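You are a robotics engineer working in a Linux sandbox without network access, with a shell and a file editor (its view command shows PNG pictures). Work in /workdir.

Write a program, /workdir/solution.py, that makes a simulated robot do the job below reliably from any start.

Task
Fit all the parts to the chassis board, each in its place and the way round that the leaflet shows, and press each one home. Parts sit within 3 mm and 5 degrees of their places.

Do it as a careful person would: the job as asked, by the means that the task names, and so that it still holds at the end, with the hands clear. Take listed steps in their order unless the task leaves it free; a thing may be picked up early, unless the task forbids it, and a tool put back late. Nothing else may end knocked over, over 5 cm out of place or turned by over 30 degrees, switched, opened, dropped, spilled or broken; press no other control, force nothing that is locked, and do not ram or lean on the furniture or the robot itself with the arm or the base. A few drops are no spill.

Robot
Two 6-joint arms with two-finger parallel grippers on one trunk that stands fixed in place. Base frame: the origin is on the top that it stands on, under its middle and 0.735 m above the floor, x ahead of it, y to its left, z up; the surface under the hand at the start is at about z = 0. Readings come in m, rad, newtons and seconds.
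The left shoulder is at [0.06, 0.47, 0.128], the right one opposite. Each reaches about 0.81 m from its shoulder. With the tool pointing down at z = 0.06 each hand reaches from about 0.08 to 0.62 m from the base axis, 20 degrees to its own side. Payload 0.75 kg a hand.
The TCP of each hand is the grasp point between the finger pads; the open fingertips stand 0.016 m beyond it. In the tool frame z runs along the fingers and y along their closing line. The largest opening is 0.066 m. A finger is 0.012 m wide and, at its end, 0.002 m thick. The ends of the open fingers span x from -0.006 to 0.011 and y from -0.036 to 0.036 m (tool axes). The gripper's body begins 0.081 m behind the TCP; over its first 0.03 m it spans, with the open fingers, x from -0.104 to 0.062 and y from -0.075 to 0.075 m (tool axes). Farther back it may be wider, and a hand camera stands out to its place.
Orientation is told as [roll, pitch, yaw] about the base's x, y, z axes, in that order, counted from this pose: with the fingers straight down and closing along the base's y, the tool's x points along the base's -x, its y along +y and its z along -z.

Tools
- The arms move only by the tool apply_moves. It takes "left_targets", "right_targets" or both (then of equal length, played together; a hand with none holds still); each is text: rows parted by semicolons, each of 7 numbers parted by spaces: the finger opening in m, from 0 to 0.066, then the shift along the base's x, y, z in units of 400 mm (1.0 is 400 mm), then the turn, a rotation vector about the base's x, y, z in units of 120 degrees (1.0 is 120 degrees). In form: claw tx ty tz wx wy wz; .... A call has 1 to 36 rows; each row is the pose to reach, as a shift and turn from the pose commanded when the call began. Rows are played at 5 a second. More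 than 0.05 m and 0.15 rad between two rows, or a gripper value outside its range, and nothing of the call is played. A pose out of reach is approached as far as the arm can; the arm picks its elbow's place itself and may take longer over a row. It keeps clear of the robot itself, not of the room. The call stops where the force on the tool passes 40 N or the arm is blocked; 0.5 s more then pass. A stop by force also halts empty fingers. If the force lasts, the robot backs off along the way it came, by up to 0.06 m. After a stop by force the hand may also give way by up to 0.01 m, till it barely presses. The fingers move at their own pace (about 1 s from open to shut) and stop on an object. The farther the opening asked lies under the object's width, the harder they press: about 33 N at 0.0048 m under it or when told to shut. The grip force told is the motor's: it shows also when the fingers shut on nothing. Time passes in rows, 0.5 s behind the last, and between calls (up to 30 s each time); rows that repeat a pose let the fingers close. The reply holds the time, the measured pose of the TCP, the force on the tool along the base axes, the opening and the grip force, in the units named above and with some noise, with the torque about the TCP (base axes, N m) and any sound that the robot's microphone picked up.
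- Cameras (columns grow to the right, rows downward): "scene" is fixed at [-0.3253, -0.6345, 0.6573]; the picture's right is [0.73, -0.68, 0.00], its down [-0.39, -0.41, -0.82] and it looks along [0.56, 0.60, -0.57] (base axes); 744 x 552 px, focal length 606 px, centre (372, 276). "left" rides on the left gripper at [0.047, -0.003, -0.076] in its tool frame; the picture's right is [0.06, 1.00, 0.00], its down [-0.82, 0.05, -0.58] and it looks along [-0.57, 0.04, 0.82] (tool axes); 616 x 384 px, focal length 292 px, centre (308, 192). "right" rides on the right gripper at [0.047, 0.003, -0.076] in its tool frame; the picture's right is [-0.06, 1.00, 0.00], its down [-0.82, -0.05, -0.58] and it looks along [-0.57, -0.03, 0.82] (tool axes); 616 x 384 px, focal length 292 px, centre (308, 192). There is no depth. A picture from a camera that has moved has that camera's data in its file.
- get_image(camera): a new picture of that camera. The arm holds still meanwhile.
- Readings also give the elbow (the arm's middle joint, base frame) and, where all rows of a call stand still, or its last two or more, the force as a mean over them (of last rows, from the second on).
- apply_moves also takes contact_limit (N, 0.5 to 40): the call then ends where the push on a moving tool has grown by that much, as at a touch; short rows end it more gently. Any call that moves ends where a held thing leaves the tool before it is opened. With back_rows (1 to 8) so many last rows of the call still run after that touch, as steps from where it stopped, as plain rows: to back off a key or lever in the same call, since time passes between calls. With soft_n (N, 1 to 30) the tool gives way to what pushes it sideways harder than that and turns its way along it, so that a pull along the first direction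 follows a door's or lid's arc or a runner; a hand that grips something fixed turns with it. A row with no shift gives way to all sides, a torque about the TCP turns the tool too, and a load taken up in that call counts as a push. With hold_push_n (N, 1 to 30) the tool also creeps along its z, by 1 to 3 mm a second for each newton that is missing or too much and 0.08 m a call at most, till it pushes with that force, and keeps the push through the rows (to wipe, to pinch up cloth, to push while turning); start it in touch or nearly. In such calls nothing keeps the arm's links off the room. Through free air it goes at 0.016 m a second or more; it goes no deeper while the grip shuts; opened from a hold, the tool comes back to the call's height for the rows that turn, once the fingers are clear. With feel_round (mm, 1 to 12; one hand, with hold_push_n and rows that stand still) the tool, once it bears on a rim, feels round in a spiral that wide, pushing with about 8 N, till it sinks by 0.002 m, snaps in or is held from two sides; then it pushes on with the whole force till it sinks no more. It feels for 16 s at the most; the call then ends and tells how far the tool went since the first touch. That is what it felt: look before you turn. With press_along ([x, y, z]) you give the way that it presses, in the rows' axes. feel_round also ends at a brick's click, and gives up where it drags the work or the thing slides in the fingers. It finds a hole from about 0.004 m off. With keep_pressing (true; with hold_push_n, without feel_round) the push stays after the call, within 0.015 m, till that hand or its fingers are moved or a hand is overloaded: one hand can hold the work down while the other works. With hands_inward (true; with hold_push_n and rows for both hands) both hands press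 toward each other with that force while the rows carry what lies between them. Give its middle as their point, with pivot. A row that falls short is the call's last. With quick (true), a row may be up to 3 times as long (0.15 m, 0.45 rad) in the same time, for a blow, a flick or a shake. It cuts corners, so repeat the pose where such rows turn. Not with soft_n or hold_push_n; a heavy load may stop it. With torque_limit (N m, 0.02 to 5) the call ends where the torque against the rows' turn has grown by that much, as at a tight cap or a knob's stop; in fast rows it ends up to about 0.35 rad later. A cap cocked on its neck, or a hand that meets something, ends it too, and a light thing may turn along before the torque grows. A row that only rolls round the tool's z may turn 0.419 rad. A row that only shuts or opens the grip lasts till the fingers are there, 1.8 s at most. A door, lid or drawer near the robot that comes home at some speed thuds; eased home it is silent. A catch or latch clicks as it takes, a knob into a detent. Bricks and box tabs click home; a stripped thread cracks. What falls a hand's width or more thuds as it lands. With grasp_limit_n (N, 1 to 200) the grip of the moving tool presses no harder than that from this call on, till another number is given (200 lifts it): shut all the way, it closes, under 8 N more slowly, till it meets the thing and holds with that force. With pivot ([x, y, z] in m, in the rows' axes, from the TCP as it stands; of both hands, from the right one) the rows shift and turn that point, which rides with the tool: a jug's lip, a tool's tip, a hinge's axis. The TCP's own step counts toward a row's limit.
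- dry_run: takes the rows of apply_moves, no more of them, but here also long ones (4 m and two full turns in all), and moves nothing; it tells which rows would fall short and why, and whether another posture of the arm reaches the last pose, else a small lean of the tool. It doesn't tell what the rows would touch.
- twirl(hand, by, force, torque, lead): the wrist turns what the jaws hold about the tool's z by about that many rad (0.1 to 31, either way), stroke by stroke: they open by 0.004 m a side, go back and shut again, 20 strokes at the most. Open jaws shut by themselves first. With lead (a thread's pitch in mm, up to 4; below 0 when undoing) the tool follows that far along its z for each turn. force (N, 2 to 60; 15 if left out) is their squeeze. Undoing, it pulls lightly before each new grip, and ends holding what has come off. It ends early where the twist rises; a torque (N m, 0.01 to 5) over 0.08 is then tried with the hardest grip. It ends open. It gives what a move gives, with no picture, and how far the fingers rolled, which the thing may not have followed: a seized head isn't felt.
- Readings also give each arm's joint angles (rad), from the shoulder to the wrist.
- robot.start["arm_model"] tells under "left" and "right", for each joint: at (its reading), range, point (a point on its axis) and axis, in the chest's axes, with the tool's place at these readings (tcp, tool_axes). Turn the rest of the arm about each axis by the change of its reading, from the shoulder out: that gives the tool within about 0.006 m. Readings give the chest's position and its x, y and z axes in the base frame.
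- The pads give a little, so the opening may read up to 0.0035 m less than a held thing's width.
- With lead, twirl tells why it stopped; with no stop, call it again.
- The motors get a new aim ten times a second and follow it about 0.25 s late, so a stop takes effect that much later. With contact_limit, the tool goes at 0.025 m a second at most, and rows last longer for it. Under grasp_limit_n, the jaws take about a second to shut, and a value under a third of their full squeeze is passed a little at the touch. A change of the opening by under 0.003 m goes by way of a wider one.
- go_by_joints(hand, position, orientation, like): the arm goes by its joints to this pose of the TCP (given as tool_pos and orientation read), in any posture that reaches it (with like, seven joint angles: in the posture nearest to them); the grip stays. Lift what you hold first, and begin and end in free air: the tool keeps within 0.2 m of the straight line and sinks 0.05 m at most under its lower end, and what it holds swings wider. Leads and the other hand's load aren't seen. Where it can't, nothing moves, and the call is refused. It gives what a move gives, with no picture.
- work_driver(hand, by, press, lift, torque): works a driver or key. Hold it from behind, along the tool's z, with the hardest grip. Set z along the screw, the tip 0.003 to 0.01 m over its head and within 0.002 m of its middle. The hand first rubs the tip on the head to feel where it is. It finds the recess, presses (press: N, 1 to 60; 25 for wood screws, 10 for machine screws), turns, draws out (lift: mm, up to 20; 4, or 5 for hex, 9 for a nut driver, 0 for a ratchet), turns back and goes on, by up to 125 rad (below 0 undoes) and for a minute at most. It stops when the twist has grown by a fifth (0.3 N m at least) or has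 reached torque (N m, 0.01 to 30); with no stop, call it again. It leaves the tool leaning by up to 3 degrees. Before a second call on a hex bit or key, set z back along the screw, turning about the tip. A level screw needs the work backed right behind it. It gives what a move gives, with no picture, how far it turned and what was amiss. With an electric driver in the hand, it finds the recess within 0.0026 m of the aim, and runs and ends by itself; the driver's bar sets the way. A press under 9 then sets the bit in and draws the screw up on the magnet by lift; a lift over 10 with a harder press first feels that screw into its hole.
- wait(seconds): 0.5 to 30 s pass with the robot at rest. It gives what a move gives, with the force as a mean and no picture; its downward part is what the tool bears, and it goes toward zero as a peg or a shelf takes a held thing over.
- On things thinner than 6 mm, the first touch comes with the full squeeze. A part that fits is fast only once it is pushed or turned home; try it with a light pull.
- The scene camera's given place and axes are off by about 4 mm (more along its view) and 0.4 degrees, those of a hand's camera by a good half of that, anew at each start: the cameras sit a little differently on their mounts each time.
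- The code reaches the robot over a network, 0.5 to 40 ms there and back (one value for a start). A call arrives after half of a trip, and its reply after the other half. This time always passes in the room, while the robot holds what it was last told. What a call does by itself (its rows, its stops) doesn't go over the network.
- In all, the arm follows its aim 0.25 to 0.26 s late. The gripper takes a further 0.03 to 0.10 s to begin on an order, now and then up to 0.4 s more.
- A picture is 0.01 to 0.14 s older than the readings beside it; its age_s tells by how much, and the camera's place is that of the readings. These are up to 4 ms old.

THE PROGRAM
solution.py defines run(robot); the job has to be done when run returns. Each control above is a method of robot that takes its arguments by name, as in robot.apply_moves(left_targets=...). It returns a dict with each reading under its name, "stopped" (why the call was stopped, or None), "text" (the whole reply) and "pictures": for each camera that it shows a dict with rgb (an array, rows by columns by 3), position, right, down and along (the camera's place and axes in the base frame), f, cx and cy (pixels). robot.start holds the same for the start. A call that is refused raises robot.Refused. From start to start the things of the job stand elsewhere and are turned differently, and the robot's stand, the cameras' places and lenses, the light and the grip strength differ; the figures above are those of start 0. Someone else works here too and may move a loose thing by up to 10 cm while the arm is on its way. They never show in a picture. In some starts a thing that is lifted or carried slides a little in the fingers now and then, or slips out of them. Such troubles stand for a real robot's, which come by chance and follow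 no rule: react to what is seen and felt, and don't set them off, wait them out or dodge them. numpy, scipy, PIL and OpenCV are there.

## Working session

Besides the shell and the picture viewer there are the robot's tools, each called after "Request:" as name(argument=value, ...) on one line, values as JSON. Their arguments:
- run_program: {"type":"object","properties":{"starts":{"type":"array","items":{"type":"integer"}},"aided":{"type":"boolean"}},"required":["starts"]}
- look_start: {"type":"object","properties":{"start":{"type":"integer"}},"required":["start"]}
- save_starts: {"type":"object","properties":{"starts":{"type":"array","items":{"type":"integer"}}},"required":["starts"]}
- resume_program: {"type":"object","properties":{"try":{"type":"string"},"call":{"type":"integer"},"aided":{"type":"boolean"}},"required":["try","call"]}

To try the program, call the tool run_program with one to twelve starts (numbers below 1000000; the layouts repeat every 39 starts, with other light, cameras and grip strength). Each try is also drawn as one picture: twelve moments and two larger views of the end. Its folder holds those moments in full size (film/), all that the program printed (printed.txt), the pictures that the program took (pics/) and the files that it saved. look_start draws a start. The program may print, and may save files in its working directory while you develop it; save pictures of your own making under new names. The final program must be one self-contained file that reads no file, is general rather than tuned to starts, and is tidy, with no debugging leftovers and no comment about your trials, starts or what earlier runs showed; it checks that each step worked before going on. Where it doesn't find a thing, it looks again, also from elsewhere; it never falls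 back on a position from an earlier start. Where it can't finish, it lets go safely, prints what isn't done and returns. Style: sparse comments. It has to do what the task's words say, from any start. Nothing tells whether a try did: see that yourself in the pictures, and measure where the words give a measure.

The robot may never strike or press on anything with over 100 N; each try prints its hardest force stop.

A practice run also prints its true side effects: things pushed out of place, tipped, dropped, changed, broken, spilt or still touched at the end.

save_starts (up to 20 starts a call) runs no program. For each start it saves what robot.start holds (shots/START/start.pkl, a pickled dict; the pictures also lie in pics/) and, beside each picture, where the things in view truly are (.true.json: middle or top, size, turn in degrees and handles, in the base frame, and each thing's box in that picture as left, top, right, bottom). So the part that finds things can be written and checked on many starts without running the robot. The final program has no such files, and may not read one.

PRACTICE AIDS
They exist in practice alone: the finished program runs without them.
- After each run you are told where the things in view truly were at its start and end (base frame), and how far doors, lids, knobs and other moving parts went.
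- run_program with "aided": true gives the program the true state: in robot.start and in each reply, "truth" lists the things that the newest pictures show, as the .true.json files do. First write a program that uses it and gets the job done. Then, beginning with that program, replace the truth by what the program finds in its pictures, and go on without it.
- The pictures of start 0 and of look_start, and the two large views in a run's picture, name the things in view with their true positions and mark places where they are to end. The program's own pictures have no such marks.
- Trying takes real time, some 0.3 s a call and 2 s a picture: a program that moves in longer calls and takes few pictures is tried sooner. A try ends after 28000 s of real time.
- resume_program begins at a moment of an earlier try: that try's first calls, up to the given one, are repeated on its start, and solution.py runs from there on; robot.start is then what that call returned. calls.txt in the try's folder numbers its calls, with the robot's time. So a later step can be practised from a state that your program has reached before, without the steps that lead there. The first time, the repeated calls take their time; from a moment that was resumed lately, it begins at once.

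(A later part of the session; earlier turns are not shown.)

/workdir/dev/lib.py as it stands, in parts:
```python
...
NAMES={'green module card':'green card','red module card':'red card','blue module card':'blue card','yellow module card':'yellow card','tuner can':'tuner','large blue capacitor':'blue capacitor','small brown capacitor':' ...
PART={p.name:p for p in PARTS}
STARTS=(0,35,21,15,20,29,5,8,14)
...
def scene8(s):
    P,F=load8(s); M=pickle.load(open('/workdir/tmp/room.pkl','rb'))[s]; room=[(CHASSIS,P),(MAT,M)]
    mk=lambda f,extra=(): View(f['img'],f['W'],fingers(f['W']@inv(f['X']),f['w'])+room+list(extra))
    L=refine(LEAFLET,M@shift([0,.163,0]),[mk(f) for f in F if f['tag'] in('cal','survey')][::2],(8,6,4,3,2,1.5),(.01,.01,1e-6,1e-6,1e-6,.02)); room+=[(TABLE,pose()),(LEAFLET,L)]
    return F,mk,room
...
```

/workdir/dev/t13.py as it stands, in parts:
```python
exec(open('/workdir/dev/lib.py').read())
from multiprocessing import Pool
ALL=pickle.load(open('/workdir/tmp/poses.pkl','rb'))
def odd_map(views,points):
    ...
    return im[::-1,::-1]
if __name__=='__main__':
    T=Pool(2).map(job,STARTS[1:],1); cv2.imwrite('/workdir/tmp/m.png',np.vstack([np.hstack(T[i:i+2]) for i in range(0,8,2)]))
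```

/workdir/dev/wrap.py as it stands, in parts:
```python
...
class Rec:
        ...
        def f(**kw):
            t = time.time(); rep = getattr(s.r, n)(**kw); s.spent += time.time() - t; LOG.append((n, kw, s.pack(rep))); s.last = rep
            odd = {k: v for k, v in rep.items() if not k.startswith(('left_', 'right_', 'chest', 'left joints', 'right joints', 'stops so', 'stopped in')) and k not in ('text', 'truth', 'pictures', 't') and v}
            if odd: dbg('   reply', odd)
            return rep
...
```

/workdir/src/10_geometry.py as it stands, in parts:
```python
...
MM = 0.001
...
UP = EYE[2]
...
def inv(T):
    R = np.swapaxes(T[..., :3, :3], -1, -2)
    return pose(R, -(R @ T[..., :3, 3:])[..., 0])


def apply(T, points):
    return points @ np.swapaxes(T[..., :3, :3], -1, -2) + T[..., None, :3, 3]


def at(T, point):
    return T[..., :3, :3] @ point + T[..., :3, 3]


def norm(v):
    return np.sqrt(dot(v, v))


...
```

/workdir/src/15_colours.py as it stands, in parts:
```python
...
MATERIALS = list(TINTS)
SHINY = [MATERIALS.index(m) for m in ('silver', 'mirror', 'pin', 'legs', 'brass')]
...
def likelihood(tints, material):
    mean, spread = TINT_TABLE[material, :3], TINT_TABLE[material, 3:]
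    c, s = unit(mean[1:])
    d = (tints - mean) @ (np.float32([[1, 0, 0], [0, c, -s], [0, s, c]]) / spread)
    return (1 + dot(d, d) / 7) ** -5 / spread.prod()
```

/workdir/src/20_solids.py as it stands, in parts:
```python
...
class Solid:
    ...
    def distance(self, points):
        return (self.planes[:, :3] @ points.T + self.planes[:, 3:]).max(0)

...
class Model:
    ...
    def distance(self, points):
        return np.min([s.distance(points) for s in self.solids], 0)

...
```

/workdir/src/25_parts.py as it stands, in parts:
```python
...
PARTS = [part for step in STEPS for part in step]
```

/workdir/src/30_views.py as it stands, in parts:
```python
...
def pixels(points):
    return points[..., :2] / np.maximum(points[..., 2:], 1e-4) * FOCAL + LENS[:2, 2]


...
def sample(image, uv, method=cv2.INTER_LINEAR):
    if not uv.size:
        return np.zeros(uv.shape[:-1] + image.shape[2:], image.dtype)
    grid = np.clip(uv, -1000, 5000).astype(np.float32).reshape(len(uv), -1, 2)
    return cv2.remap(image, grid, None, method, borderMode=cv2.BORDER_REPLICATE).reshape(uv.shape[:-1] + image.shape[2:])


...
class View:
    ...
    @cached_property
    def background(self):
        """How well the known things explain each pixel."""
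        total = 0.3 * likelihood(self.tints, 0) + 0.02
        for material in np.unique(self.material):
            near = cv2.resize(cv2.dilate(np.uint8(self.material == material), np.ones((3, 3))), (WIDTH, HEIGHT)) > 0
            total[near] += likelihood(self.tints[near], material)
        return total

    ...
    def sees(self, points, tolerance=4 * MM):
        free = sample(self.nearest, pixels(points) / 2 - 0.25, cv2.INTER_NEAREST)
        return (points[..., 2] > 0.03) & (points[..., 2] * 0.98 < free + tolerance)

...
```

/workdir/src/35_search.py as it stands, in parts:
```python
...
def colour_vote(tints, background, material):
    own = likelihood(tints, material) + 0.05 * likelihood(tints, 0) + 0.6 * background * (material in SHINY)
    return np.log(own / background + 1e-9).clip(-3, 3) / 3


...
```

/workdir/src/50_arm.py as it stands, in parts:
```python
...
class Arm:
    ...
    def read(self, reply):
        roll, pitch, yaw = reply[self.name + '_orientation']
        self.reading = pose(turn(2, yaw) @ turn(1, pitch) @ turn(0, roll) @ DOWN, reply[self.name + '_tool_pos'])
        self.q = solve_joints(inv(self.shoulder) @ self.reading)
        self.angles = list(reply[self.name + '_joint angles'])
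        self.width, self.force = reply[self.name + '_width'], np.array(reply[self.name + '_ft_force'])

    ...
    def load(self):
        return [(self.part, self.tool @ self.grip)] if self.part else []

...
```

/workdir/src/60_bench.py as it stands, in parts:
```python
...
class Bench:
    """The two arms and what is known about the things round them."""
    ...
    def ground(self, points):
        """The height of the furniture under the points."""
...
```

```bash
cd /workdir && cat src/40_furniture.py src/50_arm.py
```

```text
# ---------------------------------------------------------------- chassis, mat and leaflet

CELL = 4 * MM
FLOOR = np.stack(np.meshgrid(np.arange(0, 0.7, CELL), np.arange(-0.7, 0.7, CELL), 0, indexing='ij'), -1)[:, :, 0]
ON_TABLE = (0.01, 0.01, 1e-5, 1e-5, 1e-5, 0.05)


def looks_like(view, name):
    rivals = sum(likelihood(view.tints, MATERIALS.index(m)) for m in ('unknown', 'wood', 'mat'))
    return cv2.medianBlur(np.uint8(likelihood(view.tints, MATERIALS.index(name)) > rivals), 5)


def from_above(view, image, height):
    points = apply(inv(view.camera), FLOOR + height * UP)
    return sample(np.float32(image), pixels(points)) * view.sees(points)


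def match_plan(plan, model, values, yaws, height):
    """For each yaw, the place where the model's footprint best covers the plan, and how well."""
    n = int(model.radius / CELL) + 3
    found = []
    for yaw in yaws:
        stamp = np.zeros((2 * n + 1, 2 * n + 1), np.float32)
        for solid in model.solids:
            corners = np.int32(np.rint((solid.corners @ turn(2, yaw).T)[:, 1::-1] / CELL)) + n
            cv2.fillConvexPoly(stamp, cv2.convexHull(corners), values.get(MATERIALS[solid.material], 0))
        fit = cv2.filter2D(plan, -1, stamp, borderType=cv2.BORDER_CONSTANT)
        found.append((fit.max(), pose(turn(2, yaw), FLOOR.reshape(-1, 3)[fit.argmax()] + height * UP)))
    return [T for _, T in sorted(found, key=lambda pair: -pair[0])]


def find_chassis(view, guess=None):
    """The chassis as this one picture shows it, with the covariance, or None."""
    mask = looks_like(view, 'pcb')
    plain = copy.copy(view)
    plain.rgb = cv2.GaussianBlur(np.float32(np.dstack([mask] * 3)) * 150 + 50, (0, 0), 1)
    if guess is None:
        guess = match_plan(from_above(view, 2.0 * mask - 1, BOARD_HEIGHT), OUTLINE, {'silk': 1, 'hole': -2},
                           np.arange(0, 2 * np.pi, 0.1), BOARD_HEIGHT)[0]
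    for start, lift in itertools.product((guess, guess @ about(OUTLINE.centre, HALF_TURN)), (0, 0.02, -0.02)):
        T = refine(OUTLINE, shift(lift * UP) @ start, [plain], (30, 20, 14, 10, 7, 5, 4), spread(0.02, 0.07))
        T, covariance, _ = fit_edges(PRINT, T, [view], (5, 4, 3, 2, 1.5, 1.5), spread(0.02, 0.07))
        share, length = edge_support(PRINT, T, [view])
        if share > 0.6 and length > 1200:
            return T, covariance
    return None


def find_mat(views):
    plan = np.sign(sum(from_above(v, 2.0 * looks_like(v, 'foam') - 1, MAT.high[2]) for v in views))
    T = match_plan(plan, MAT, {'foam': 1}, np.arange(-0.3, 0.31, 0.02) - np.pi / 2, 0)[0]
    return refine(MAT, T, views, (8, 5, 3, 2, 1.5), ON_TABLE)


def find_leaflet(mat, views):
    fits = [refine(LEAFLET, mat @ shift((0, y, 0)), views, (8, 6, 4, 3, 2, 1.5), ON_TABLE) for y in (0.155, 0.165, 0.175)]
    return max(fits, key=lambda T: np.prod(edge_support(LEAFLET, T, views)))


# ---------------------------------------------------------------- an arm

OPEN, EMPTY = 0.066, 0.0003
ERROR_SPREAD = np.r_[[0.015] * 3, [0.04] * 3, [0.003] * 3, [0.008] * 3, 0.0012, 0.0012, 0.004, [0.003] * 3]
FRICTION = np.array([4.7, 11.7, 8.8, 2.5, 2.3, 6.4]) / 1000
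STIFFNESS = np.array([90, 215, 240, 50, 95, 15])
SOFTNESS = np.array([0, 2.45, 2.65, 9.5, 6, 5]) / 1000


def camera_pose(picture):
    u, _, v = np.linalg.svd(np.array([picture['right'], picture['down'], picture['along']]).T)
    return pose(u @ v, picture['position'])


def adjoint(T):
    R = T[:3, :3]
    return np.block([[R, np.cross(T[:3, 3], R.T).T], [0 * R, R]])


def fingers(tool, opening):
    return [(model, tool @ shift((0, side * opening / 2, 0))) for side, model in FINGERS.items()]


def hand(tool, opening):
    return fingers(tool, opening) + [(PALM, tool), (CAMERA_BODY, tool)]


@lru_cache(None)
def hand_points(spacing):
    """Points on the shut hand, densest at the fingertips, and the way each goes as it opens."""
    clouds = [(PALM.cloud(max(0.018, 2 * spacing)), 0), (CAMERA_BODY.cloud(2 * spacing), 0)]
    for side, model in FINGERS.items():
        for scale, low, high in ((0.6, -0.008, 1), (1, -0.04, -0.008), (1.6, -1, -0.04)):
            points = model.cloud(scale * spacing)
            clouds.append((points[(points[:, 2] > low) & (points[:, 2] <= high)], side))
    return np.concatenate([c for c, _ in clouds]), np.concatenate([0 * c + (0, side / 2, 0) for c, side in clouds])


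def hand_cloud(opening, spacing=0.012):
    points, ways = hand_points(spacing)
    return points + np.minimum(opening, OPEN)[..., None, None] * ways


class Arm:
    """Joint angles are those that the motors read; poses are true ones once the errors are known."""

    def __init__(self, name, start):
        self.name, self.side = name, 1 if name == 'left' else -1
        self.shoulder = shift((0.06, 0.47 * self.side, 0.128))
        self.errors, self.squint = np.zeros(18), pose()
        self.read(start)
        self.mount_reading = inv(self.reading) @ camera_pose(start['pictures'][name])
        self.command = pose(DOWN, self.reading[:3, 3] + 0.0085 * UP)
        self.command_known, self.lead = False, np.array([-FRICTION, FRICTION])
        self.opening, self.part, self.grip, self.trail = OPEN, None, None, self.q[None]

    def read(self, reply):
        roll, pitch, yaw = reply[self.name + '_orientation']
        self.reading = pose(turn(2, yaw) @ turn(1, pitch) @ turn(0, roll) @ DOWN, reply[self.name + '_tool_pos'])
        self.q = solve_joints(inv(self.shoulder) @ self.reading)
        self.angles = list(reply[self.name + '_joint angles'])
        self.width, self.force = reply[self.name + '_width'], np.array(reply[self.name + '_ft_force'])

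    def joints_of_picture(self, picture):
        return solve_joints(inv(self.shoulder) @ camera_pose(picture) @ inv(self.mount_reading))

    @property
    def base(self):
        return self.shoulder @ exp6(self.errors[6:12])

    @property
    def mount(self):
        return self.mount_reading @ exp6(self.errors[12:])

    @property
    def tool(self):
        return self.tool_at(self.q)

    @property
    def commanded_joints(self):
        return solve_joints(inv(self.shoulder) @ self.command)

    def tool_at(self, q):
        return self.base @ chain(q + self.errors[:6])[2]

    def joints_for(self, tool):
        return solve_joints(inv(self.base) @ tool) - self.errors[:6]

    def joints_to_look(self, eyes, directions, rolls):
        """What is looked at comes a little above the picture's middle, clear of the fingers."""
        return self.joints_for(pose(facing(directions, rolls) @ turn(0, -0.25), eyes) @ inv(self.mount))

    def command_for(self, q, heading):
        """The joint command that leaves the arm at q, against its weight and its joints' friction."""
        return q - SOFTNESS * gravity_torque(q) + (self.lead * [1 - heading, 1 + heading]).mean(0)

    def strain(self, force, point):
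        """How far the joints' commands must lie ahead of them to push with this force at this point."""
        axes, points, tool = chain(self.q + self.errors[:6])
        return np.cross(axes, at(tool, point) - points) @ force / STIFFNESS

    def links(self, q):
        axes, points, _ = chain(q + self.errors[:6])
        poses = []
        for a, b in ((points[..., 0, :], points[..., 2, :]), (points[..., 2, :], points[..., 4, :])):
            y, z = axes[..., 1, :], unit(b - a)
            poses.append(self.base @ pose(np.stack([np.cross(y, z), y, z], -1), a))
        return list(zip(LINKS, poses))

    def load(self):
        return [(self.part, self.tool @ self.grip)] if self.part else []

    def body(self):
        return hand(self.tool, self.width) + self.links(self.q)

    def room(self, q, things):
        """Clearance of hand, load and forearm in each of the postures."""
        cloud = hand_cloud(max(self.width, self.opening))
        if self.part:
            cloud = np.r_[cloud, apply(self.grip, self.part.cloud(0.008))]
        points = apply(self.tool_at(q), cloud)
        (upper, upper_pose), (fore, fore_pose) = self.links(q)
        own = clearance(apply(inv(upper_pose), points), [(upper, pose())])
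        return np.minimum(own, clearance(np.concatenate([points, apply(fore_pose, fore.cloud(0.04))], -2), things))

    def route(self, goal, things, margin=0.02):
        """Postures from here to the goal with free straight ways between them, or None."""
        ends = np.array([self.q, goal])
        tools, tight = self.tool_at(ends), self.room(ends, things) - 0.002

        def free(postures):
            away = abs(postures[:, None] - ends).max(-1)
            return self.room(postures, things) >= np.minimum(margin, (tight + 0.04 * away).min(-1))

        def open_between(a, b):
            return free(np.linspace(a, b, int(abs(a - b) @ (25, 25, 25, 12, 12, 7)) + 3)).all()

        if open_between(*ends):
            self.trail = np.r_[self.trail, ends][-12:]
            return ends
        rng = np.random.default_rng(0)
        lifts = [shift(d * UP) @ tools @ shift(-b * UP) for d in (0, 0.04, 0.1, 0.16) for b in (0, 0.04, 0.1) if d or b]
        strays = ends + rng.normal(size=(200, 2, 6)) * rng.uniform(0.03, 0.2, (200, 2, 1)) * (1, 1, 1, 2, 2, 3)
        strays = np.concatenate([q[free(q)][:20] for q in np.swapaxes(strays, 0, 1)])
        near = np.r_[self.joints_for(np.concatenate(lifts)), strays, self.trail]
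        mixed = self.q + (goal - self.q) * rng.uniform(-0.3, 1.3, (150, 6)).clip(0, 1) + rng.normal(0, 0.25, (150, 6))
        nodes = np.r_[near, mixed - rng.random((150, 1)) * (0, 0.7, 0, 0, 0, 0)]
        nodes = np.r_[ends, nodes[(joint_room(nodes) > 0) & free(nodes)]]
        cost = norm((nodes[:, None] - nodes) * (1, 1, 1, 0.5, 0.5, 0.3)) + 0.1
        cost[0, 1], checked = np.inf, set()
        for _ in range(300):
            before, path = dijkstra(cost, indices=0, return_predecessors=True)[1], [1]
            while path[0] > 0:
                path.insert(0, before[path[0]])
            if path[0] < 0:
                break
            for i, j in zip(path, path[1:]):
                if (i, j) not in checked and not open_between(nodes[i], nodes[j]):
                    cost[i, j] = np.inf
                    cost[:, j] += 0.1
                    cost[i] += 0.1
                    break
                checked.add((i, j))
            else:
                self.trail = np.r_[self.trail, nodes[path]][-12:]
                return nodes[path]
        return None


def calibrate(arms, sightings, chassis):
    """Fits the arms' errors and the chassis' place to sightings: (arm, q, chassis in camera, covariance)."""
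    for rounds in range(8):
        A = np.diag(np.r_[ERROR_SPREAD, ERROR_SPREAD, 1, 1, 1] ** -2.0)
        b = -A @ np.r_[arms[0].errors, arms[1].errors, 0, 0, 0]
        for arm, q, seen, covariance in sightings:
            k, to_board = 18 * arms.index(arm), inv(chassis @ shift(PRINT.centre))
            axes, points, _ = chain(q + arm.errors[:6])
            camera = arm.tool_at(q) @ arm.mount
            J = np.zeros((6, 39))
            J[:, k:k + 6] = adjoint(to_board @ arm.base) @ np.c_[np.cross(points, axes), axes].T
            J[:, k + 6:k + 18] = np.c_[adjoint(to_board @ arm.base), adjoint(to_board @ camera)]
            J[:, 36:] = -adjoint(to_board @ chassis)[:, (0, 1, 5)]
            error = -log6(about(-PRINT.centre, inv(chassis) @ camera @ seen))
            jitter = adjoint(to_board @ camera) * np.repeat([0.00015, 0.0006], 3)
            W = np.linalg.inv(covariance + jitter @ jitter.T)
            W /= 1 + (rounds > 1) * (error @ W @ error) / 20
            A, b = A + J.T @ W @ J, b + J.T @ W @ error
        step = np.linalg.solve(A, b)
        arms[0].errors, arms[1].errors = arms[0].errors + step[:18], arms[1].errors + step[18:36]
        chassis = chassis @ pose(turn(2, step[38]), (*step[36:38], 0))
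    return chassis
```

```bash
cd /workdir && cat src/55_grips.py src/70_steps.py src/75_seating.py
```

```text
# ---------------------------------------------------------------- ways to hold a part

PAD = np.array([1.75, 0, 11]) * MM
CLOSING_FRAMES = [*turn(2, np.arange(12) * np.pi / 12), turn(0, np.pi / 2)]
HAND_FLIP = about(PAD, HALF_TURN)
PASSING = 2.5
SPARES = ((0.014, 0), (0.006, 1.5))


class Grips:
    """Poses of a part in the tool's frame, each with the width held and a cost."""

    def __init__(self, poses, widths, costs):
        self.poses, self.widths, self.costs = np.array(poses), np.array(widths), np.array(costs, float)

    def __getitem__(self, k):
        return Grips(self.poses[k], self.widths[k], self.costs[k])

    def __len__(self):
        return len(self.costs)

    def apart(self, grip):
        return norm(at(inv(self.poses), PAD) - at(inv(grip), PAD)) / 0.004 + angle_between(self.poses, grip) / 0.3

    def cost_like(self, grip):
        """The cost of a measured grip, judged by the known ones near it."""
        return (self.costs + np.maximum(self.apart(grip) - 1, 0) ** 2).min()

    def shunning(self, failed):
        nearness = [np.exp(-(self.apart(flip @ grip) / 2.5) ** 2) for grip in failed for flip in (pose(), HAND_FLIP)]
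        return Grips(self.poses, self.widths, self.costs + 1.5 * sum(nearness))

    def varied(self, costs, count):
        """Indices of cheap grips that differ from each other."""
        tools, costs, chosen = inv(self.poses), np.array(costs), []
        pads = at(tools, PAD)
        while len(chosen) < count and costs.min(initial=np.inf) < np.inf:
            k = costs.argmin()
            chosen.append(k)
            costs += 1.5 * np.exp(-(angle_between(tools, tools[k]) / 0.4) ** 2 - (norm(pads - pads[k]) / 0.008) ** 2)
            costs[k] = np.inf
        return np.array(chosen, int)


def reliefs(part, axes):
    """How far the part stands out toward each finger, in mm on a grid of 1 mm, and where both sides are level."""
    line = np.arange(-int(part.radius / MM) - 3, int(part.radius / MM) + 4) * MM
    grid = part.body_centre + line[:, None, None] * axes[:, 2] + line[:, None] * axes[:, 0]
    maps = []
    for out in (axes[:, 1], -axes[:, 1]):
        depth = np.min([solid.hit(grid.reshape(-1, 3) + 0.1 * out, -out) for solid in part.solids], 0)
        relief = np.float32(100 - np.minimum(depth, 0.2) / MM).reshape(len(line), -1)
        maps.append(cv2.morphologyEx(relief, cv2.MORPH_CLOSE, np.ones((5, 5))))
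    return grid, np.array(maps), (np.hypot(*np.gradient(maps, axis=(1, 2))) < 0.2).all(0) & (maps[0] > -99)


def pad_contact(maps, level):
    """For each place of the pads, where they come to rest and how much of them bears."""
    z, x = np.mgrid[-50:51, -50:51]
    finger = (z <= 6) & (abs(x) <= 8 - 0.28 * z)
    rest = np.array([np.max([cv2.dilate(relief, np.uint8(finger & (z > back))) - recess
                             for back, recess in ((-18, 0), (-35, 1), (-50, 3))], 0) for relief in maps])
    share, weights = 0, {-4: 0.1, -2: 0.25, 0: 0.3, 2: 0.25, 4: 0.1}
    for i, j in itertools.product(weights, weights):
        share += weights[i] * weights[j] * (np.roll(np.where(level, maps, -999), (i, j), (1, 2)) > rest - 0.6).all(0)
    return rest, cv2.blur(share, (3, 3))


@lru_cache(None)
def grips_of(part):
    frames = [frame for frame in CLOSING_FRAMES if reliefs(part, frame)[2].sum() > 20]
    rows = []
    for frame, angle in itertools.product(frames, np.arange(24) * np.pi / 12):
        axes = frame @ turn(1, angle)
        grid, maps, level = reliefs(part, axes)
        rest, share = pad_contact(maps, level)
        good = (share > 0.33) & (rest.sum(0) < 56)
        centres = grid[good] + (rest[0] - rest[1])[good, None] / 2 * MM * axes[:, 1]
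        widths, away = rest.sum(0)[good] * MM, norm(grid[good] - part.body_centre)
        snags = sum(cv2.dilate(side, np.ones((size, size))) > side + 2 for side in rest for size in (3, 5, 7))[good]
        costs = 0.2 / share[good] ** 2 + (away / 0.025) ** 2 + 60 * np.maximum(widths - 0.042, 0) + 0.25 * snags
        spacing = max(2.1, np.sqrt(good.sum() * len(frames) / 60)) * MM
        while costs.min(initial=np.inf) < np.inf:
            k = costs.argmin()
            grip = shift(PAD) @ inv(pose(axes, centres[k]))
            rows += [(G, widths[k], costs[k]) for G in (grip, HAND_FLIP @ grip)]
            costs[norm(centres - centres[k]) < spacing] = np.inf
    return Grips(*zip(*rows))


def hand_gaps(tools, openings, things, spacing=0.005):
    """The room that the hand has in each pose, beyond a margin that grows from its fingertips back."""
    margins = 0.06 * (0.016 - hand_points(spacing)[0][:, 2])
    return np.concatenate([[]] + [
        clearance(apply(tools[k:k + 200], hand_cloud(openings[k:k + 200], spacing)), things, 0.02, margins)
        for k in range(0, len(tools), 200)])


def tightness(gaps):
    return np.where(gaps > 0.2 * MM, (np.maximum(2.5 - gaps / MM, 0) / 1.3) ** 2, np.inf)


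def reach_cost(arm, tools):
    ways = (tools, tools @ shift(-0.035 * UP), shift(0.035 * UP) @ tools)
    room = np.min([joint_room(arm.joints_for(T)) for T in ways], 0)
    return np.where(room > 0.04, 5 * np.maximum(0.25 - room, 0), np.inf)


def placed_costs(arm, grips, T, costs, spare, things):
    """Adds to the costs what it takes to have each grip on the part at T, with the fingers open by spare."""
    tools = T @ inv(grips.poses)
    costs = costs + reach_cost(arm, tools)
    k = np.flatnonzero(costs < np.inf)
    k = k[hand_gaps(tools[k], grips.widths[k] + spare, things, 0.02) > 0]
    k = k[np.argsort(costs[k])[:500]]
    result = np.full(len(grips), np.inf)
    if len(k):
        upper, (fore, fore_pose) = arm.links(arm.joints_for(tools[k]))
        bulk = apply(tools[k], PALM.cloud(0.024)), apply(tools[k] @ shift(-0.035 * UP), PALM.cloud(0.024))
        bulk = np.concatenate(bulk, 1)
        room = np.min([clearance(apply(fore_pose, fore.cloud(0.04)), things), clearance(bulk, FIXTURES),
                       clearance(apply(inv(upper[1]), bulk), [(upper[0], pose())])], 0)
        k = k[room > 0.02]
        result[k] = costs[k] + tightness(hand_gaps(tools[k], grips.widths[k] + spare, things))
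    return result


def pick_costs(arm, grips, T, spare, things):
    upward = grips.poses[:, :3, :3] @ T[2, :3]
    costs = grips.costs + 1.5 * (1 + upward[:, 2]) + 3 * upward[:, 1] ** 2
    return placed_costs(arm, grips, T, np.where(upward[:, 2] < 0, costs, np.inf), spare, things)


def seat_costs(arm, part, grips, seat, things):
    """Pressing is safest with an upright hand that holds the part low, over its middle and across its pins."""
    pads, upward = at(inv(grips.poses), PAD), grips.poses[:, :3, 2]
    costs = (1.5 * grips.costs + 4 * (1 + upward[:, 2]) + (norm(pads[:, :2]) / (0.25 * part.radius)) ** 2
             + (pads[:, 2] / 0.04) ** 2 + 0.7 * abs(grips.poses[:, 1, 0]) * part.pinned)
    return placed_costs(arm, grips, seat, np.where(upward[:, 2] < -0.4, costs, np.inf), 0.004, things)


def passing_costs(givers, takers, limits):
    """For each pair of grips, what it costs to have both on the part at once; dearer ones than limits are left out."""
    costs = np.full((len(givers), len(takers)), np.inf)
    for row, grip, width, limit in zip(costs, givers.poses, givers.widths, limits + 0 * costs.clip(0, 1)):
        tools, giver = grip @ inv(takers.poses), hand(pose(), width + 0.005)
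        least = PASSING + 2 * np.maximum(tools[:, 2, 2] + 0.3, 0)
        k = np.flatnonzero((tools[:, 2, 2] < 0.3) & (least < limit))
        k = k[hand_gaps(tools[k], takers.widths[k] + 0.008, giver, 0.02) > 0]
        row[k] = least[k] + tightness(hand_gaps(tools[k], takers.widths[k] + 0.008, giver))
    return costs


class Plan:
    """Weighs the ways in which a part can go from hand to hand and into its seat."""

    def __init__(self, arms, part, chassis, things, failed=()):
        self.arms, self.part, self.things, self.grips = arms, part, things, grips_of(part).shunning(failed)
        self.seats = [chassis @ part.seat @ twin for twin in (pose(), HALF_TURN)[:1 + part.symmetric]]
        self.final = {arm: self.seating(arm, self.grips).min(0) for arm in arms}

    def seating(self, arm, grips):
        return np.array([seat_costs(arm, self.part, grips, seat, self.things) for seat in self.seats])

    def onward(self, arm, held, spent, limit):
        """The cheapest way under limit from one of the held grips: cost, which one, and the taker's grip."""
        best = limit, None, None
        other = self.arms[arm is self.arms[0]]
        takers = self.grips.varied(self.final[other], 70)
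        ahead = self.final[other][takers]
        for passes in (1, 2):
            if passes == 2:
                last = self.grips.varied(self.final[arm], 30)
                slack = best[0] - spent.min(initial=np.inf) - PASSING - self.final[arm][last]
                takers = self.grips.varied(self.grips.costs, 250 if (slack > PASSING).any() else 0)
                ahead = self.grips.costs[takers, None]
                ahead = ahead + passing_costs(self.grips[last], self.grips[takers], (slack - ahead).T).T + self.final[arm][last]
                ahead = ahead.min(1, initial=np.inf)
            known = spent[:, None] + ahead
            total = known + passing_costs(held, self.grips[takers], best[0] - known)
            if total.min(initial=np.inf) < best[0]:
                i, j = np.unravel_index(total.argmin(), total.shape)
                best = total[i, j], i, takers[j]
        return best

    def pick(self, T, things):
        """The cheapest way to take the part from T: cost, arm, grip and the fingers' spare opening."""
        best, options = (40, None, None, None), []
        for arm in self.arms:
            costs = np.array([pick_costs(arm, self.grips, T, spare, things) + extra for spare, extra in SPARES])
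            options.append((arm, costs.min(0), costs.argmin(0)))
        for arm, costs, spares in options:
            k = (costs + self.final[arm]).argmin()
            if costs[k] + self.final[arm][k] < best[0]:
                best = costs[k] + self.final[arm][k], arm, k, SPARES[spares[k]][0]
        for arm, costs, spares in sorted(options, key=lambda option: option[1].min()):
            first = self.grips.varied(costs, 50)
            cost, i, _ = self.onward(arm, self.grips[first], costs[first], best[0])
            if i is not None:
                best = cost, arm, first[i], SPARES[spares[first[i]]][0]
        return best


# ---------------------------------------------------------------- handling a part

FIRM = 1e-6
PIN_TIP = -0.006 * UP


def grasp(bench, arm, part, T, grip, width, spare):
    """Brings the fingers round the part, after a last look at it, and shuts them."""
    tool, arm.opening = T @ inv(grip), min(OPEN, width + spare)
    bench.reach(arm, arm.joints_for(bench.stand_off(arm, tool, -tool[:3, 2])))
    bench.glide(arm, tool @ shift(-0.028 * UP))
    view = bench.shoot(arm).view(bench.scenery(part), FIRM)
    seen = refine(part, T, [view], (6, 4, 3, 2, 1.5, 1), spread(0.0007, 0.01))
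    found, most = evidence(part, seen, view)
    moved = norm(at(seen, part.centre) - at(T, part.centre))
    note('pic', tag='pre', part=part.name, T=seen, cam=view.camera)
    dbg('pre', (at(seen, part.centre) - at(T, part.centre)) / MM, np.degrees(angle_between(seen, T)), 'share', found / most, most)
    if found < 0.15 * most or moved > 0.005:
        bench.glide(arm, bench.stand_off(arm, tool, -tool[:3, 2]))
        raise Setback('it is no longer where it was')
    bench.settle(arm, seen @ inv(grip), 0.9 * MM)
    bench.set_opening(arm, 0)
    dbg('width', arm.width / MM, 'for', width / MM)
    if not max(EMPTY, width - 0.005) < arm.width < width + 0.004:
        bench.failed_grips[part].append(grip)
        draw_back(bench, arm, max(width, arm.width), [(part, seen)])
        raise Setback('the fingers did not get hold of it')
    arm.part, arm.grip = part, inv(arm.tool) @ seen
    return view


def draw_back(bench, arm, width, things):
    """Opens the fingers and takes the hand away, in the manner that keeps it farthest from everything."""
    things = things + bench.obstacles(arm)

    def room(choice):
        tools = shift(np.arange(0, 0.04, 0.005)[:, None] * choice[1]) @ arm.tool
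        gaps = hand_gaps(tools, np.full(len(tools), choice[0]), things).clip(-1, 0.004)
        return gaps.min() + 0.2 * gaps.mean() - (joint_room(arm.joints_for(tools)).min() < 0)

    opening, way = max(itertools.product(width + np.array([5, 7, 10, 14]) * MM, (-arm.tool[:3, 2], UP)), key=room)
    arm.part = None
    bench.set_opening(arm, opening)
    bench.glide(arm, bench.stand_off(arm, arm.tool, way))


def tip_over(bench, arm):
    """Levers pins out of the foam by tipping the part over its lower edge, which holds the foam down."""
    T, base = arm.tool @ arm.grip, arm.part.corners[abs(arm.part.corners[:, 2]) < 0.5 * MM]
    options = []
    for way in turn(2, np.arange(8) * np.pi / 4)[..., 0]:
        edge, pins = (base @ way).max(), (arm.part.corners[arm.part.corners[:, 2] < -MM] @ way).max()
        angles = np.linspace(0, min(0.9, np.arctan2(0.006, edge - pins) + 0.15), 16)
        tools = T @ about(edge * way, pose(rotation(angles[:, None] * np.cross(UP, way)))) @ inv(arm.grip)
        free = hand_gaps(tools, np.full(16, arm.width), bench.obstacles(arm)) > -MM
        free = np.cumprod(free & (joint_room(arm.joints_for(tools)) > 0)) > 0
        options.append((3 * free.mean() + abs(arm.grip[1, :3] @ way) - angles[-1] + abs(way).max(), tools[free]))
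    tools = max(options, key=lambda option: option[0])[1]
    dbg('tip over', len(tools), [round(option[0], 1) for option in options])
    if len(tools):
        bench.trace(arm, [tools[0]] * 3 + list(tools), arm.strain(-7 * UP, arm.grip[:3, 3]))


def pick_up(bench, arm, part, grip, width, spare):
    bench.park(bench.other(arm))
    before = grasp(bench, arm, part, bench.loose[part], grip, width, spare)
    T = bench.loose.pop(part)
    stuck = part.pinned and T[2, 2] > 0.9 and T[2, 3] < bench.ground(T[:3, 3]) + 0.003
    if stuck:
        tip_over(bench, arm)
    bench.glide(arm, bench.stand_off(arm, arm.tool, UP), 0.005)
    if stuck:
        after = bench.shoot(arm).view(bench.scenery() + arm.load())
        dbg('foam', edge_support(MAT, bench.mat, [before]), edge_support(MAT, bench.mat, [after]))


def inspect(bench, arm):
    """Turns the held part in front of the other hand's camera and measures how it sits in the fingers."""
    viewer, part = bench.other(arm), arm.part
    spot, axis, line = np.array([(0.25, -0.03, 0.16), unit((0, -0.75, -0.65)), unit((-0.3, -0.85, 0.44))]) * (1, arm.side, 1)
    tool = pose(facing(axis, 0.0), spot - at(arm.grip, part.centre)[2] * axis)
    q, (x, y, _) = arm.joints_for(tool), line @ tool[:3, :3]
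    rolls = (q[5] + np.arctan2(y, x) + np.radians([40, 140, 220, 320]) + np.pi) % (2 * np.pi) - np.pi
    postures = [np.r_[q[:5], roll] for roll in sorted(rolls.clip(-2.9, 2.9), reverse=bool(arm.q[5] > 0))]
    swept = [thing for T in tool @ pose(turn(2, np.arange(16) * np.pi / 8))
             for thing in hand(T, arm.width) + [(part, T @ arm.grip)]]
    bench.make_room(arm, postures)
    bench.reach(arm, postures[0])
    viewer.opening = OPEN
    stances = viewer.joints_to_look(spot + np.arange(0.125, 0.22, 0.005)[:, None] * line, -line, np.pi / 2)
    bench.reach(viewer, stances[np.argmax(viewer.room(stances, swept) > 0.018)])
    views = []
    for q in postures:
        if views and bench.follow(arm, [arm.q, q]):
            raise Setback('the arm was stopped')
        views.append(bench.shoot(viewer, viewer.squint).view(bench.scenery(), 0.7 * MM).seen_from(arm.tool))
    own = bench.shoot(arm).view(bench.scenery(), 0.2 * MM).seen_from(arm.tool)
    views.append(own)

    def favour(grip):
        gaps = [part.distance(apply(inv(grip) @ T, model.cloud(0.002))).min() for model, T in fingers(pose(), arm.width)]
        misfit = np.maximum(abs(np.array(gaps) / MM + 0.5) - 1.5, 0).sum()
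        return 0.5 * min(bench.sureness[part], 1) * (pose_gap(part, grip, arm.grip) < 0.7) - 0.2 * min(misfit, 4)

    grip, share, bench.sureness[part] = recognise(part, views, at(arm.grip, part.centre), 0.012, [arm.grip], favour)
    grip, _, shifts = fit_edges(part, grip, views, (1.5, 1, 1), spread(0.01, 0.3))
    viewer.squint = viewer.squint @ shift(0.5 * shifts[:-1].mean(0) * (share > 0.35))
    note('inspect', part=part.name, T=grip, cams=[v.camera for v in views])
    dbg('inspect', arm.name, (at(grip, part.centre) - at(arm.grip, part.centre)) / MM, np.degrees(log6(grip @ inv(arm.grip))[3:]), 'share', share, 'lead', bench.sureness[part], 'squint', viewer.squint[:3, 3] / MM, 'rest', shifts[:-1].std(0) / MM)
    arm.grip = grip
    if share < 0.15:
        raise Setback('it cannot be made out in the fingers')
    return own


def meeting_pose(bench, giver, grip):
    """A pose of the held part at which the other hand can come and take it with this grip."""
    taker, n = bench.other(giver), 20000
    R = Rotation.random(n, bench.rng).as_matrix()
    centres = bench.rng.uniform((0.2, -0.12, 0.13), (0.38, 0.12, 0.28), (n, 3))
    poses = pose(R, centres - R @ giver.part.centre)
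    costs, postures = 4 * centres[:, 2], {}
    for arm, held in ((giver, giver.grip), (taker, grip)):
        postures[arm] = q = arm.joints_for(poses @ inv(held))
        room = np.minimum(joint_room(q), joint_room(arm.joints_for(poses @ inv(held) @ shift(-0.06 * UP))))
        costs += np.where(room > 0.04, 5 * np.maximum(0.25 - room, 0), np.inf)
        costs += 0.2 * q[:, 3] ** 2 + 0.01 * abs((q - arm.q) / JOINT_STEP).max(1)
    order, things = np.argsort(costs)[:min(200, np.isfinite(costs).sum())], bench.scenery() + BOUNDS
    for k in order:
        q, other = postures[giver][[k]], postures[taker][[k]]
        if min(giver.room(q, things + taker.links(other[0])), taker.room(other, things + giver.links(q[0]))) > 0.024:
            dbg('meeting', centres[k], q, other)
            return poses[k]
    raise Setback('the hands cannot meet')


def hand_over(bench, giver, grip, width):
    taker = bench.other(giver)
    q = giver.joints_for(meeting_pose(bench, giver, grip) @ inv(giver.grip))
    bench.make_room(giver, [q])
    bench.reach(giver, q)
    T = giver.tool @ giver.grip
    spares = np.array([14, 11, 8]) * MM
    gaps = hand_gaps(np.array([T @ inv(grip)] * 3), width + spares, hand(giver.tool, giver.width + 0.002))
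    grasp(bench, taker, giver.part, T, grip, width, spares[gaps.clip(-1, 0.003).argmax()])
    draw_back(bench, giver, giver.width + MM, [])


def put_down(bench, arm):
    """Lays the held part on a free, level place."""
    part, n = arm.part, 3000
    bench.park(bench.other(arm))
    R = facing(unit(bench.rng.normal(-UP, 0.5, (n, 3))), bench.rng.uniform(0, 2 * np.pi, n)) @ arm.grip[:3, :3]
    spots = bench.rng.uniform((0.2, 0.18, 0), (0.5, 0.56, 0), (n, 3)) * (1, arm.side, 1)
    ring = spots[:, None] + (part.radius + 0.015) * np.r_[turn(2, np.arange(8) * np.pi / 4)[..., 0], [0 * UP]]
    ground = bench.ground(ring)
    rise = -((part.corners - part.centre) @ R[:, 2].T).min(0)
    tools = pose(R, spots + (ground.max(1) + rise + MM)[:, None] * UP - R @ part.centre) @ inv(arm.grip)
    costs = reach_cost(arm, tools) + tools[:, 2, 2] + 150 * rise + 1000 * np.ptp(ground, axis=1) + 5 * norm(spots - (0.33, 0.3 * arm.side, 0))
    for other, T in bench.loose.items():
        costs += 300 * np.maximum(part.radius + other.radius + 0.025 - norm((spots - at(T, other.centre))[:, :2]), 0)
    order = np.argsort(costs)[:300]
    costs = costs[order] + tightness(hand_gaps(tools[order], np.full(300, arm.width + 0.008), bench.obstacles(arm), 0.01))
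    tool = tools[order[costs.argmin()]]
    bench.reach(arm, arm.joints_for(bench.stand_off(arm, tool, UP)))
    bench.glide(arm, tool, 0.004, 0)
    bench.loose[part] = arm.tool @ arm.grip
    draw_back(bench, arm, arm.width + MM, [])


# ---------------------------------------------------------------- setting a part in

class Seating:
    """A hand with a part over its seat. Places are those of the part, in the seat's frame."""

    def __init__(self, bench, arm, seat):
        self.bench, self.arm, self.seat, self.since = bench, arm, seat, len(bench.sounds)

    def tool_for(self, x, y, z):
        return self.seat @ shift((x, y, z)) @ inv(self.arm.grip)

    @property
    def place(self):
        return at(inv(self.seat) @ self.arm.tool @ self.arm.grip, PIN_TIP) - PIN_TIP

    @property
    def snapped(self):
        heard = ' '.join(self.bench.sounds[self.since:])
        return heard.rfind('snap') > heard.rfind('pop')

    def set_down(self, aim):
        self.bench.settle(self.arm, self.tool_for(*aim, 0.0105), 0.8 * MM, at(self.arm.grip, PIN_TIP))
        self.bench.glide(self.arm, self.tool_for(*aim, 0.003), 0.002, 0)
        dbg('peck', self.place / MM, self.arm.force[2])

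    def press(self):
        arm = self.arm
        for force in (6, 11, 16, 20):
            if self.snapped or (force > 11 and self.place[2] > 0.0055):
                break
            goal = shift(-0.003 * UP) @ arm.tool
            self.bench.trace(arm, [goal] * 2, arm.strain(-force * UP, arm.grip[:3, 3]))
            dbg('press', force, self.place / MM, arm.force[2])
        self.bench.relax(arm)
        return self.snapped

    def feel_round(self):
        arm = self.arm
        self.bench.send(arm, [arm.commanded_joints] * 2, hold_push_n=12, feel_round=3, press_along=[0, 0, -1])
        dbg('rub feel', self.place / MM, arm.force[2])
        arm.command, arm.command_known = arm.reading, False
        self.bench.restate(arm)
        dbg('rub restated', self.place / MM, arm.force[2])
        return self.snapped


def hover(bench, arm, seat, before):
    """Brings the part over its seat; returns the seat as the hand's camera sees it from there."""
    part = arm.part
    bench.park(bench.other(arm))
    bench.reach(arm, arm.joints_for(bench.stand_off(arm, seat @ inv(arm.grip), UP)))
    bench.glide(arm, shift(0.018 * UP) @ seat @ inv(arm.grip))
    shot = bench.shoot(arm)
    now = shot.view(bench.scenery(), FIRM).seen_from(arm.tool)
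    old, new = (refine(part, arm.grip, [view], (4, 3, 2, 1.5, 1), spread(0.001, 0.03)) for view in (before, now))
    slid = norm(apply(new, part.corners) - apply(old, part.corners)).max()
    view = shot.view(bench.scenery() + arm.load(), FIRM)
    board = refine(PRINT, bench.chassis, [view], (4, 3, 2, 1.5, 1), spread(0.0007, 0.003))
    share, length = edge_support(PRINT, board, [view])
    note('pic', tag='hover', part=part.name, T=new, cam=now.camera)
    dbg('hover slid', slid / MM, edge_support(part, old, [before])[0], edge_support(part, new, [now])[0], 'seat', log6(inv(seat) @ board @ inv(bench.chassis) @ seat) / MM, share, length)
    return board @ inv(bench.chassis) @ seat


def insert(bench, arm, seat, before):
    part = arm.part
    seating = Seating(bench, arm, hover(bench, arm, seat, before))
    for way in WAYS[len(bench.fitted) % 2]:
        seating.set_down((0, 0))
        if getattr(seating, way)():
            break
    else:
        bench.glide(arm, bench.stand_off(arm, arm.tool, UP), 0.004)
        raise Setback('it would not go home')
    bench.fitted.append(part)
    draw_back(bench, arm, arm.width + MM, [])
```

```bash
cd /workdir
cat > dev/t14.py <<'E'
exec(open('/workdir/dev/lib.py').read())
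from multiprocessing import Pool
ALL=pickle.load(open('/workdir/tmp/poses.pkl','rb'))
VOXEL=3*MM
VOXELS=np.stack(np.mgrid[-13:14,-13:14,0:17],-1)*VOXEL
def likely_places(parts,views,spot):
    points=spot+VOXELS
    local=[apply(inv(v.camera),points.reshape(27,-1,3)).reshape(points.shape) for v in views]
    seen=np.array([v.sees(p) for v,p in zip(views,local)])
    tints,background,odd=[np.array([sample(getattr(v,n),pixels(p)) for v,p in zip(views,local)]) for n in('tints','background','oddness')]
    hull=((odd*seen).sum(0)/(seen.sum(0)+.3))**3
    out=[]
    for part in parts:
        _,area,material=part.faces
        tot=0
        for m in np.unique(material):
            share=norm(area)[material==m].sum()/norm(area).sum()
            vote=np.clip(2*colour_vote(tints,background,m)+.6*(m in SHINY),0,1)
            d=ndimage.gaussian_filter(hull*(vote*seen).sum(0)/(seen.sum(0)+.3),.35*part.radius/VOXEL,mode='constant')
            tot=tot+np.sqrt(share*d)
        tot=tot*np.exp(-.5*(norm(VOXELS[...,:2])/.05)**2)
        out.append((tot.max(),part,points.reshape(-1,3)[tot.argmax()]))
    return sorted(out,key=lambda r:-r[0])
def job(s):
    F,mk,room=scene8(s); b=Bench.__new__(Bench); b.chassis,b.mat,b.leaflet=room[0][1],room[1][1],room[3][1]; rng=np.random.default_rng(s); R=[]
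    for n,T in ALL[s].items():
        p=PART[n]; c=at(T,p.centre); fs=[f for f in F if NAMES.get(f['tag'],f['tag'])==n]
        if len(fs)<3: continue
        V=[mk(f) for f in fs[:3]]; spot=c+rng.normal(0,.007,3); spot[2]=b.ground(spot)
        t=time.time(); L=likely_places(PARTS,V,spot); k=[r[1] for r in L].index(p)
        R.append((s,n,k,L[k][0],L[0][0],L[0][1].name,norm(L[k][2]-c)/MM,time.time()-t))
    return R
if __name__=='__main__':
    R=sum(Pool(2).map(job,STARTS,1),[])
    for p in PARTS: print('%-20s'%p.name,[r[2] for r in R if r[1]==p.name],np.array([r[6] for r in R if r[1]==p.name]).round(),np.array([r[3] for r in R if r[1]==p.name]).round(2))
    print(np.mean([r[-1] for r in R]))
E
time python3 dev/t14.py
```

```text
green card           [] [] []
red card             [] [] []
blue card            [] [] []
yellow card          [] [] []
flyback transformer  [6, 6, 7, 5, 7, 7, 6, 6] [4. 7. 7. 3. 4. 9. 4. 6.] [0.71 0.76 0.73 0.73 0.72 0.41 0.71 0.5 ]
silver heat sink     [4, 3, 2, 3, 2, 2, 2, 4] [ 4.  9.  6.  7.  8.  9. 11.  4.] [0.86 0.7  0.84 0.76 0.8  0.67 0.6  0.53]
yellow transformer   [2, 2, 2, 2, 2, 2, 3, 2, 3] [3. 8. 6. 6. 1. 2. 8. 1. 4.] [0.74 0.59 0.55 0.7  0.69 0.69 0.68 0.71 0.7 ]
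gold heat sink       [5, 6, 1, 2, 3, 8, 2, 3] [ 6.  8.  4.  6.  7.  6.  8. 10.] [0.67 0.67 0.64 0.66 0.64 0.63 0.68 0.67]
tuner                [4, 6, 5, 6, 4, 5, 5, 4] [11. 17. 19. 11.  7. 13. 10. 13.] [0.84 0.45 0.47 0.37 0.57 0.47 0.35 0.43]
blue capacitor       [0, 1, 0, 1, 0, 0, 0, 1] [3. 3. 3. 4. 1. 4. 3. 1.] [0.82 0.8  0.78 0.58 0.82 0.78 0.86 0.76]
brown capacitor      [0, 0, 0, 0, 0, 0, 0] [5. 2. 4. 4. 1. 4. 2.] [0.81 0.84 0.89 0.77 0.88 0.82 0.84]
delay line           [2, 0, 0, 0, 0, 0, 0, 1] [5. 7. 7. 8. 5. 5. 4. 6.] [0.77 0.73 0.71 0.71 0.71 0.7  0.72 0.74]
long chip            [1, 1, 1, 1, 1, 1, 1, 2, 1] [ 3.  4. 44. 19. 19.  3.  5. 18. 20.] [0.91 0.89 0.61 0.48 0.31 0.92 0.46 0.24 0.36]
mains choke          [2, 2, 2, 1, 2, 2, 1, 2, 2] [2. 3. 6. 2. 3. 3. 2. 5. 2.] [0.66 0.68 0.67 0.69 0.74 0.67 0.74 0.67 0.7 ]
fuse carrier         [1, 1, 1, 1, 1, 1] [3. 1. 4. 6. 1. 3.] [0.54 0.81 0.52 0.57 0.56 0.56]
relay                [0, 0, 0, 0, 0] [3. 3. 4. 3. 1.] [0.79 0.78 0.78 0.78 0.66]
thermistor           [1, 0] [4. 4.] [0.74 0.54]
short chip           [0, 0, 0, 0, 0, 0, 0] [10.  4.  2.  4.  8.  3.  4.] [1.05 1.12 1.12 1.09 0.64 1.09 1.12]
0.3204658452202292
real	0m26.301s
user	0m42.981s
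sys	0m3.251s
```

```bash
cd /workdir && python3 - <<'E'
s=open('dev/t14.py').read()
a=s.index('    hull=');b=s.index('def job')
s=s[:a]+'''    hull=((odd*seen).sum(0)/(seen.sum(0)+.3))**2
    out=[]; L={m:likelihood(tints,m) for m in range(len(MATERIALS))}
    rival=background+.1*sum(L.values())
    for part in parts:
        _,area,material=part.faces
        mix=sum(np.sqrt(norm(area)[material==m].sum()/norm(area).sum())*(L[m]+.1*(m in SHINY)*L[0]) for m in np.unique(material))
        vote=np.log(mix/rival+.1).clip(-9,1.5)+1
        tot=ndimage.gaussian_filter(hull*(vote*seen).sum(0)/(seen.sum(0)+.3),.4*part.radius/VOXEL,mode='constant')
        tot=tot*np.exp(-.5*(norm(VOXELS[...,:2])/.05)**2)
        vox=ndimage.gaussian_filter(1.*(part.distance(VOXELS.reshape(-1,3)-.024*UP+part.centre)<.002).reshape(tot.shape),.4*part.radius/VOXEL).max()
        out.append((tot.max()*(part.radius/.025)**K1/vox**K2,part,points.reshape(-1,3)[tot.argmax()]))
    return sorted(out,key=lambda r:-r[0])
K1,K2=map(float,sys.argv[1:3])
'''+s[b:]
open('dev/t14.py','w').write(s)
E
python3 dev/t14.py 1 .5 | tail -15; python3 dev/t14.py .7 .7 | tail -15 | cut -c1-50
```

```text
flyback transformer  [2, 1, 2, 1, 1, 3, 1, 1] [3. 7. 6. 5. 4. 7. 4. 7.] [1.43 1.4  1.19 1.65 1.54 0.47 1.48 0.94]
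silver heat sink     [1, 2, 2, 2, 1, 2, 0, 2] [3. 9. 3. 4. 5. 7. 7. 4.] [1.14 0.56 0.88 0.68 0.68 0.34 0.28 0.42]
yellow transformer   [0, 1, 1, 0, 1, 1, 0, 1, 0] [3. 5. 4. 4. 3. 5. 8. 1. 4.] [1.23 0.83 0.8  1.1  1.25 1.16 0.89 1.11 1.  ]
gold heat sink       [0, 0, 0, 0, 0, 0, 0, 0] [ 9.  8.  6.  9.  7.  6.  7. 10.] [0.97 1.03 0.99 1.18 0.98 0.82 1.16 1.12]
tuner                [6, 7, 6, 9, 6, 9, 9, 3] [ 8. 20. 22. 15. 11. 12.  8.  7.] [0.89 0.23 0.21 0.14 0.43 0.35 0.17 0.24]
blue capacitor       [1, 1, 1, 1, 1, 1, 1, 1] [1. 3. 1. 4. 1. 3. 3. 1.] [1.4  1.01 1.34 0.53 1.46 1.43 1.46 0.86]
brown capacitor      [0, 0, 0, 0, 0, 0, 0] [5. 2. 4. 4. 1. 4. 2.] [0.93 1.02 1.09 0.7  0.91 0.99 0.84]
delay line           [0, 0, 0, 0, 0, 0, 0, 0] [4. 7. 7. 7. 6. 5. 4. 4.] [1.62 1.51 1.43 1.45 1.42 1.4  1.49 1.51]
long chip            [1, 0, 0, 2, 1, 0, 0, 2, 1] [45.  4. 45. 19. 19.  3.  4. 13. 15.] [0.84 0.78 0.51 0.26 0.13 0.88 0.35 0.05 0.15]
mains choke          [0, 0, 0, 0, 0, 0, 0, 0, 0] [3. 4. 5. 4. 4. 3. 2. 5. 3.] [0.75 0.64 0.72 0.66 0.82 0.75 0.82 0.65 0.79]
fuse carrier         [0, 1, 0, 0, 0, 0] [2. 3. 2. 3. 4. 1.] [0.59 0.69 0.59 0.61 0.59 0.64]
relay                [0, 0, 0, 0, 0] [3. 3. 4. 3. 1.] [1.   1.05 1.03 1.07 0.61]
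thermistor           [0, 0] [4. 2.] [0.55 0.41]
short chip           [0, 1, 1, 0, 1, 0, 1] [5. 4. 2. 3. 5. 3. 5.] [0.75 0.88 0.9  0.59 0.38 0.71 0.8 ]
0.2606946790919584
flyback transformer  [2, 2, 2, 2, 2, 4, 2, 2] [3. 
silver heat sink     [1, 2, 2, 2, 1, 2, 0, 2] [3. 
yellow transformer   [1, 1, 1, 0, 1, 1, 0, 1, 1] [
gold heat sink       [0, 0, 0, 0, 0, 0, 0, 0] [ 9.
tuner                [7, 7, 8, 11, 10, 11, 9, 8] [
blue capacitor       [1, 1, 1, 1, 1, 1, 1, 1] [1. 
brown capacitor      [0, 0, 0, 0, 0, 0, 0] [5. 2. 
delay line           [0, 0, 0, 0, 0, 0, 0, 0] [4. 
long chip            [0, 0, 0, 2, 2, 0, 0, 2, 1] [
mains choke          [0, 0, 0, 0, 0, 0, 0, 0, 0] [
fuse carrier         [0, 0, 0, 0, 0, 0] [2. 3. 2. 
relay                [0, 0, 0, 0, 0] [3. 3. 4. 3. 
thermistor           [0, 0] [4. 2.] [0.7  0.51]
short chip           [0, 1, 1, 0, 1, 0, 1] [5. 4. 
0.2520411108054367
```

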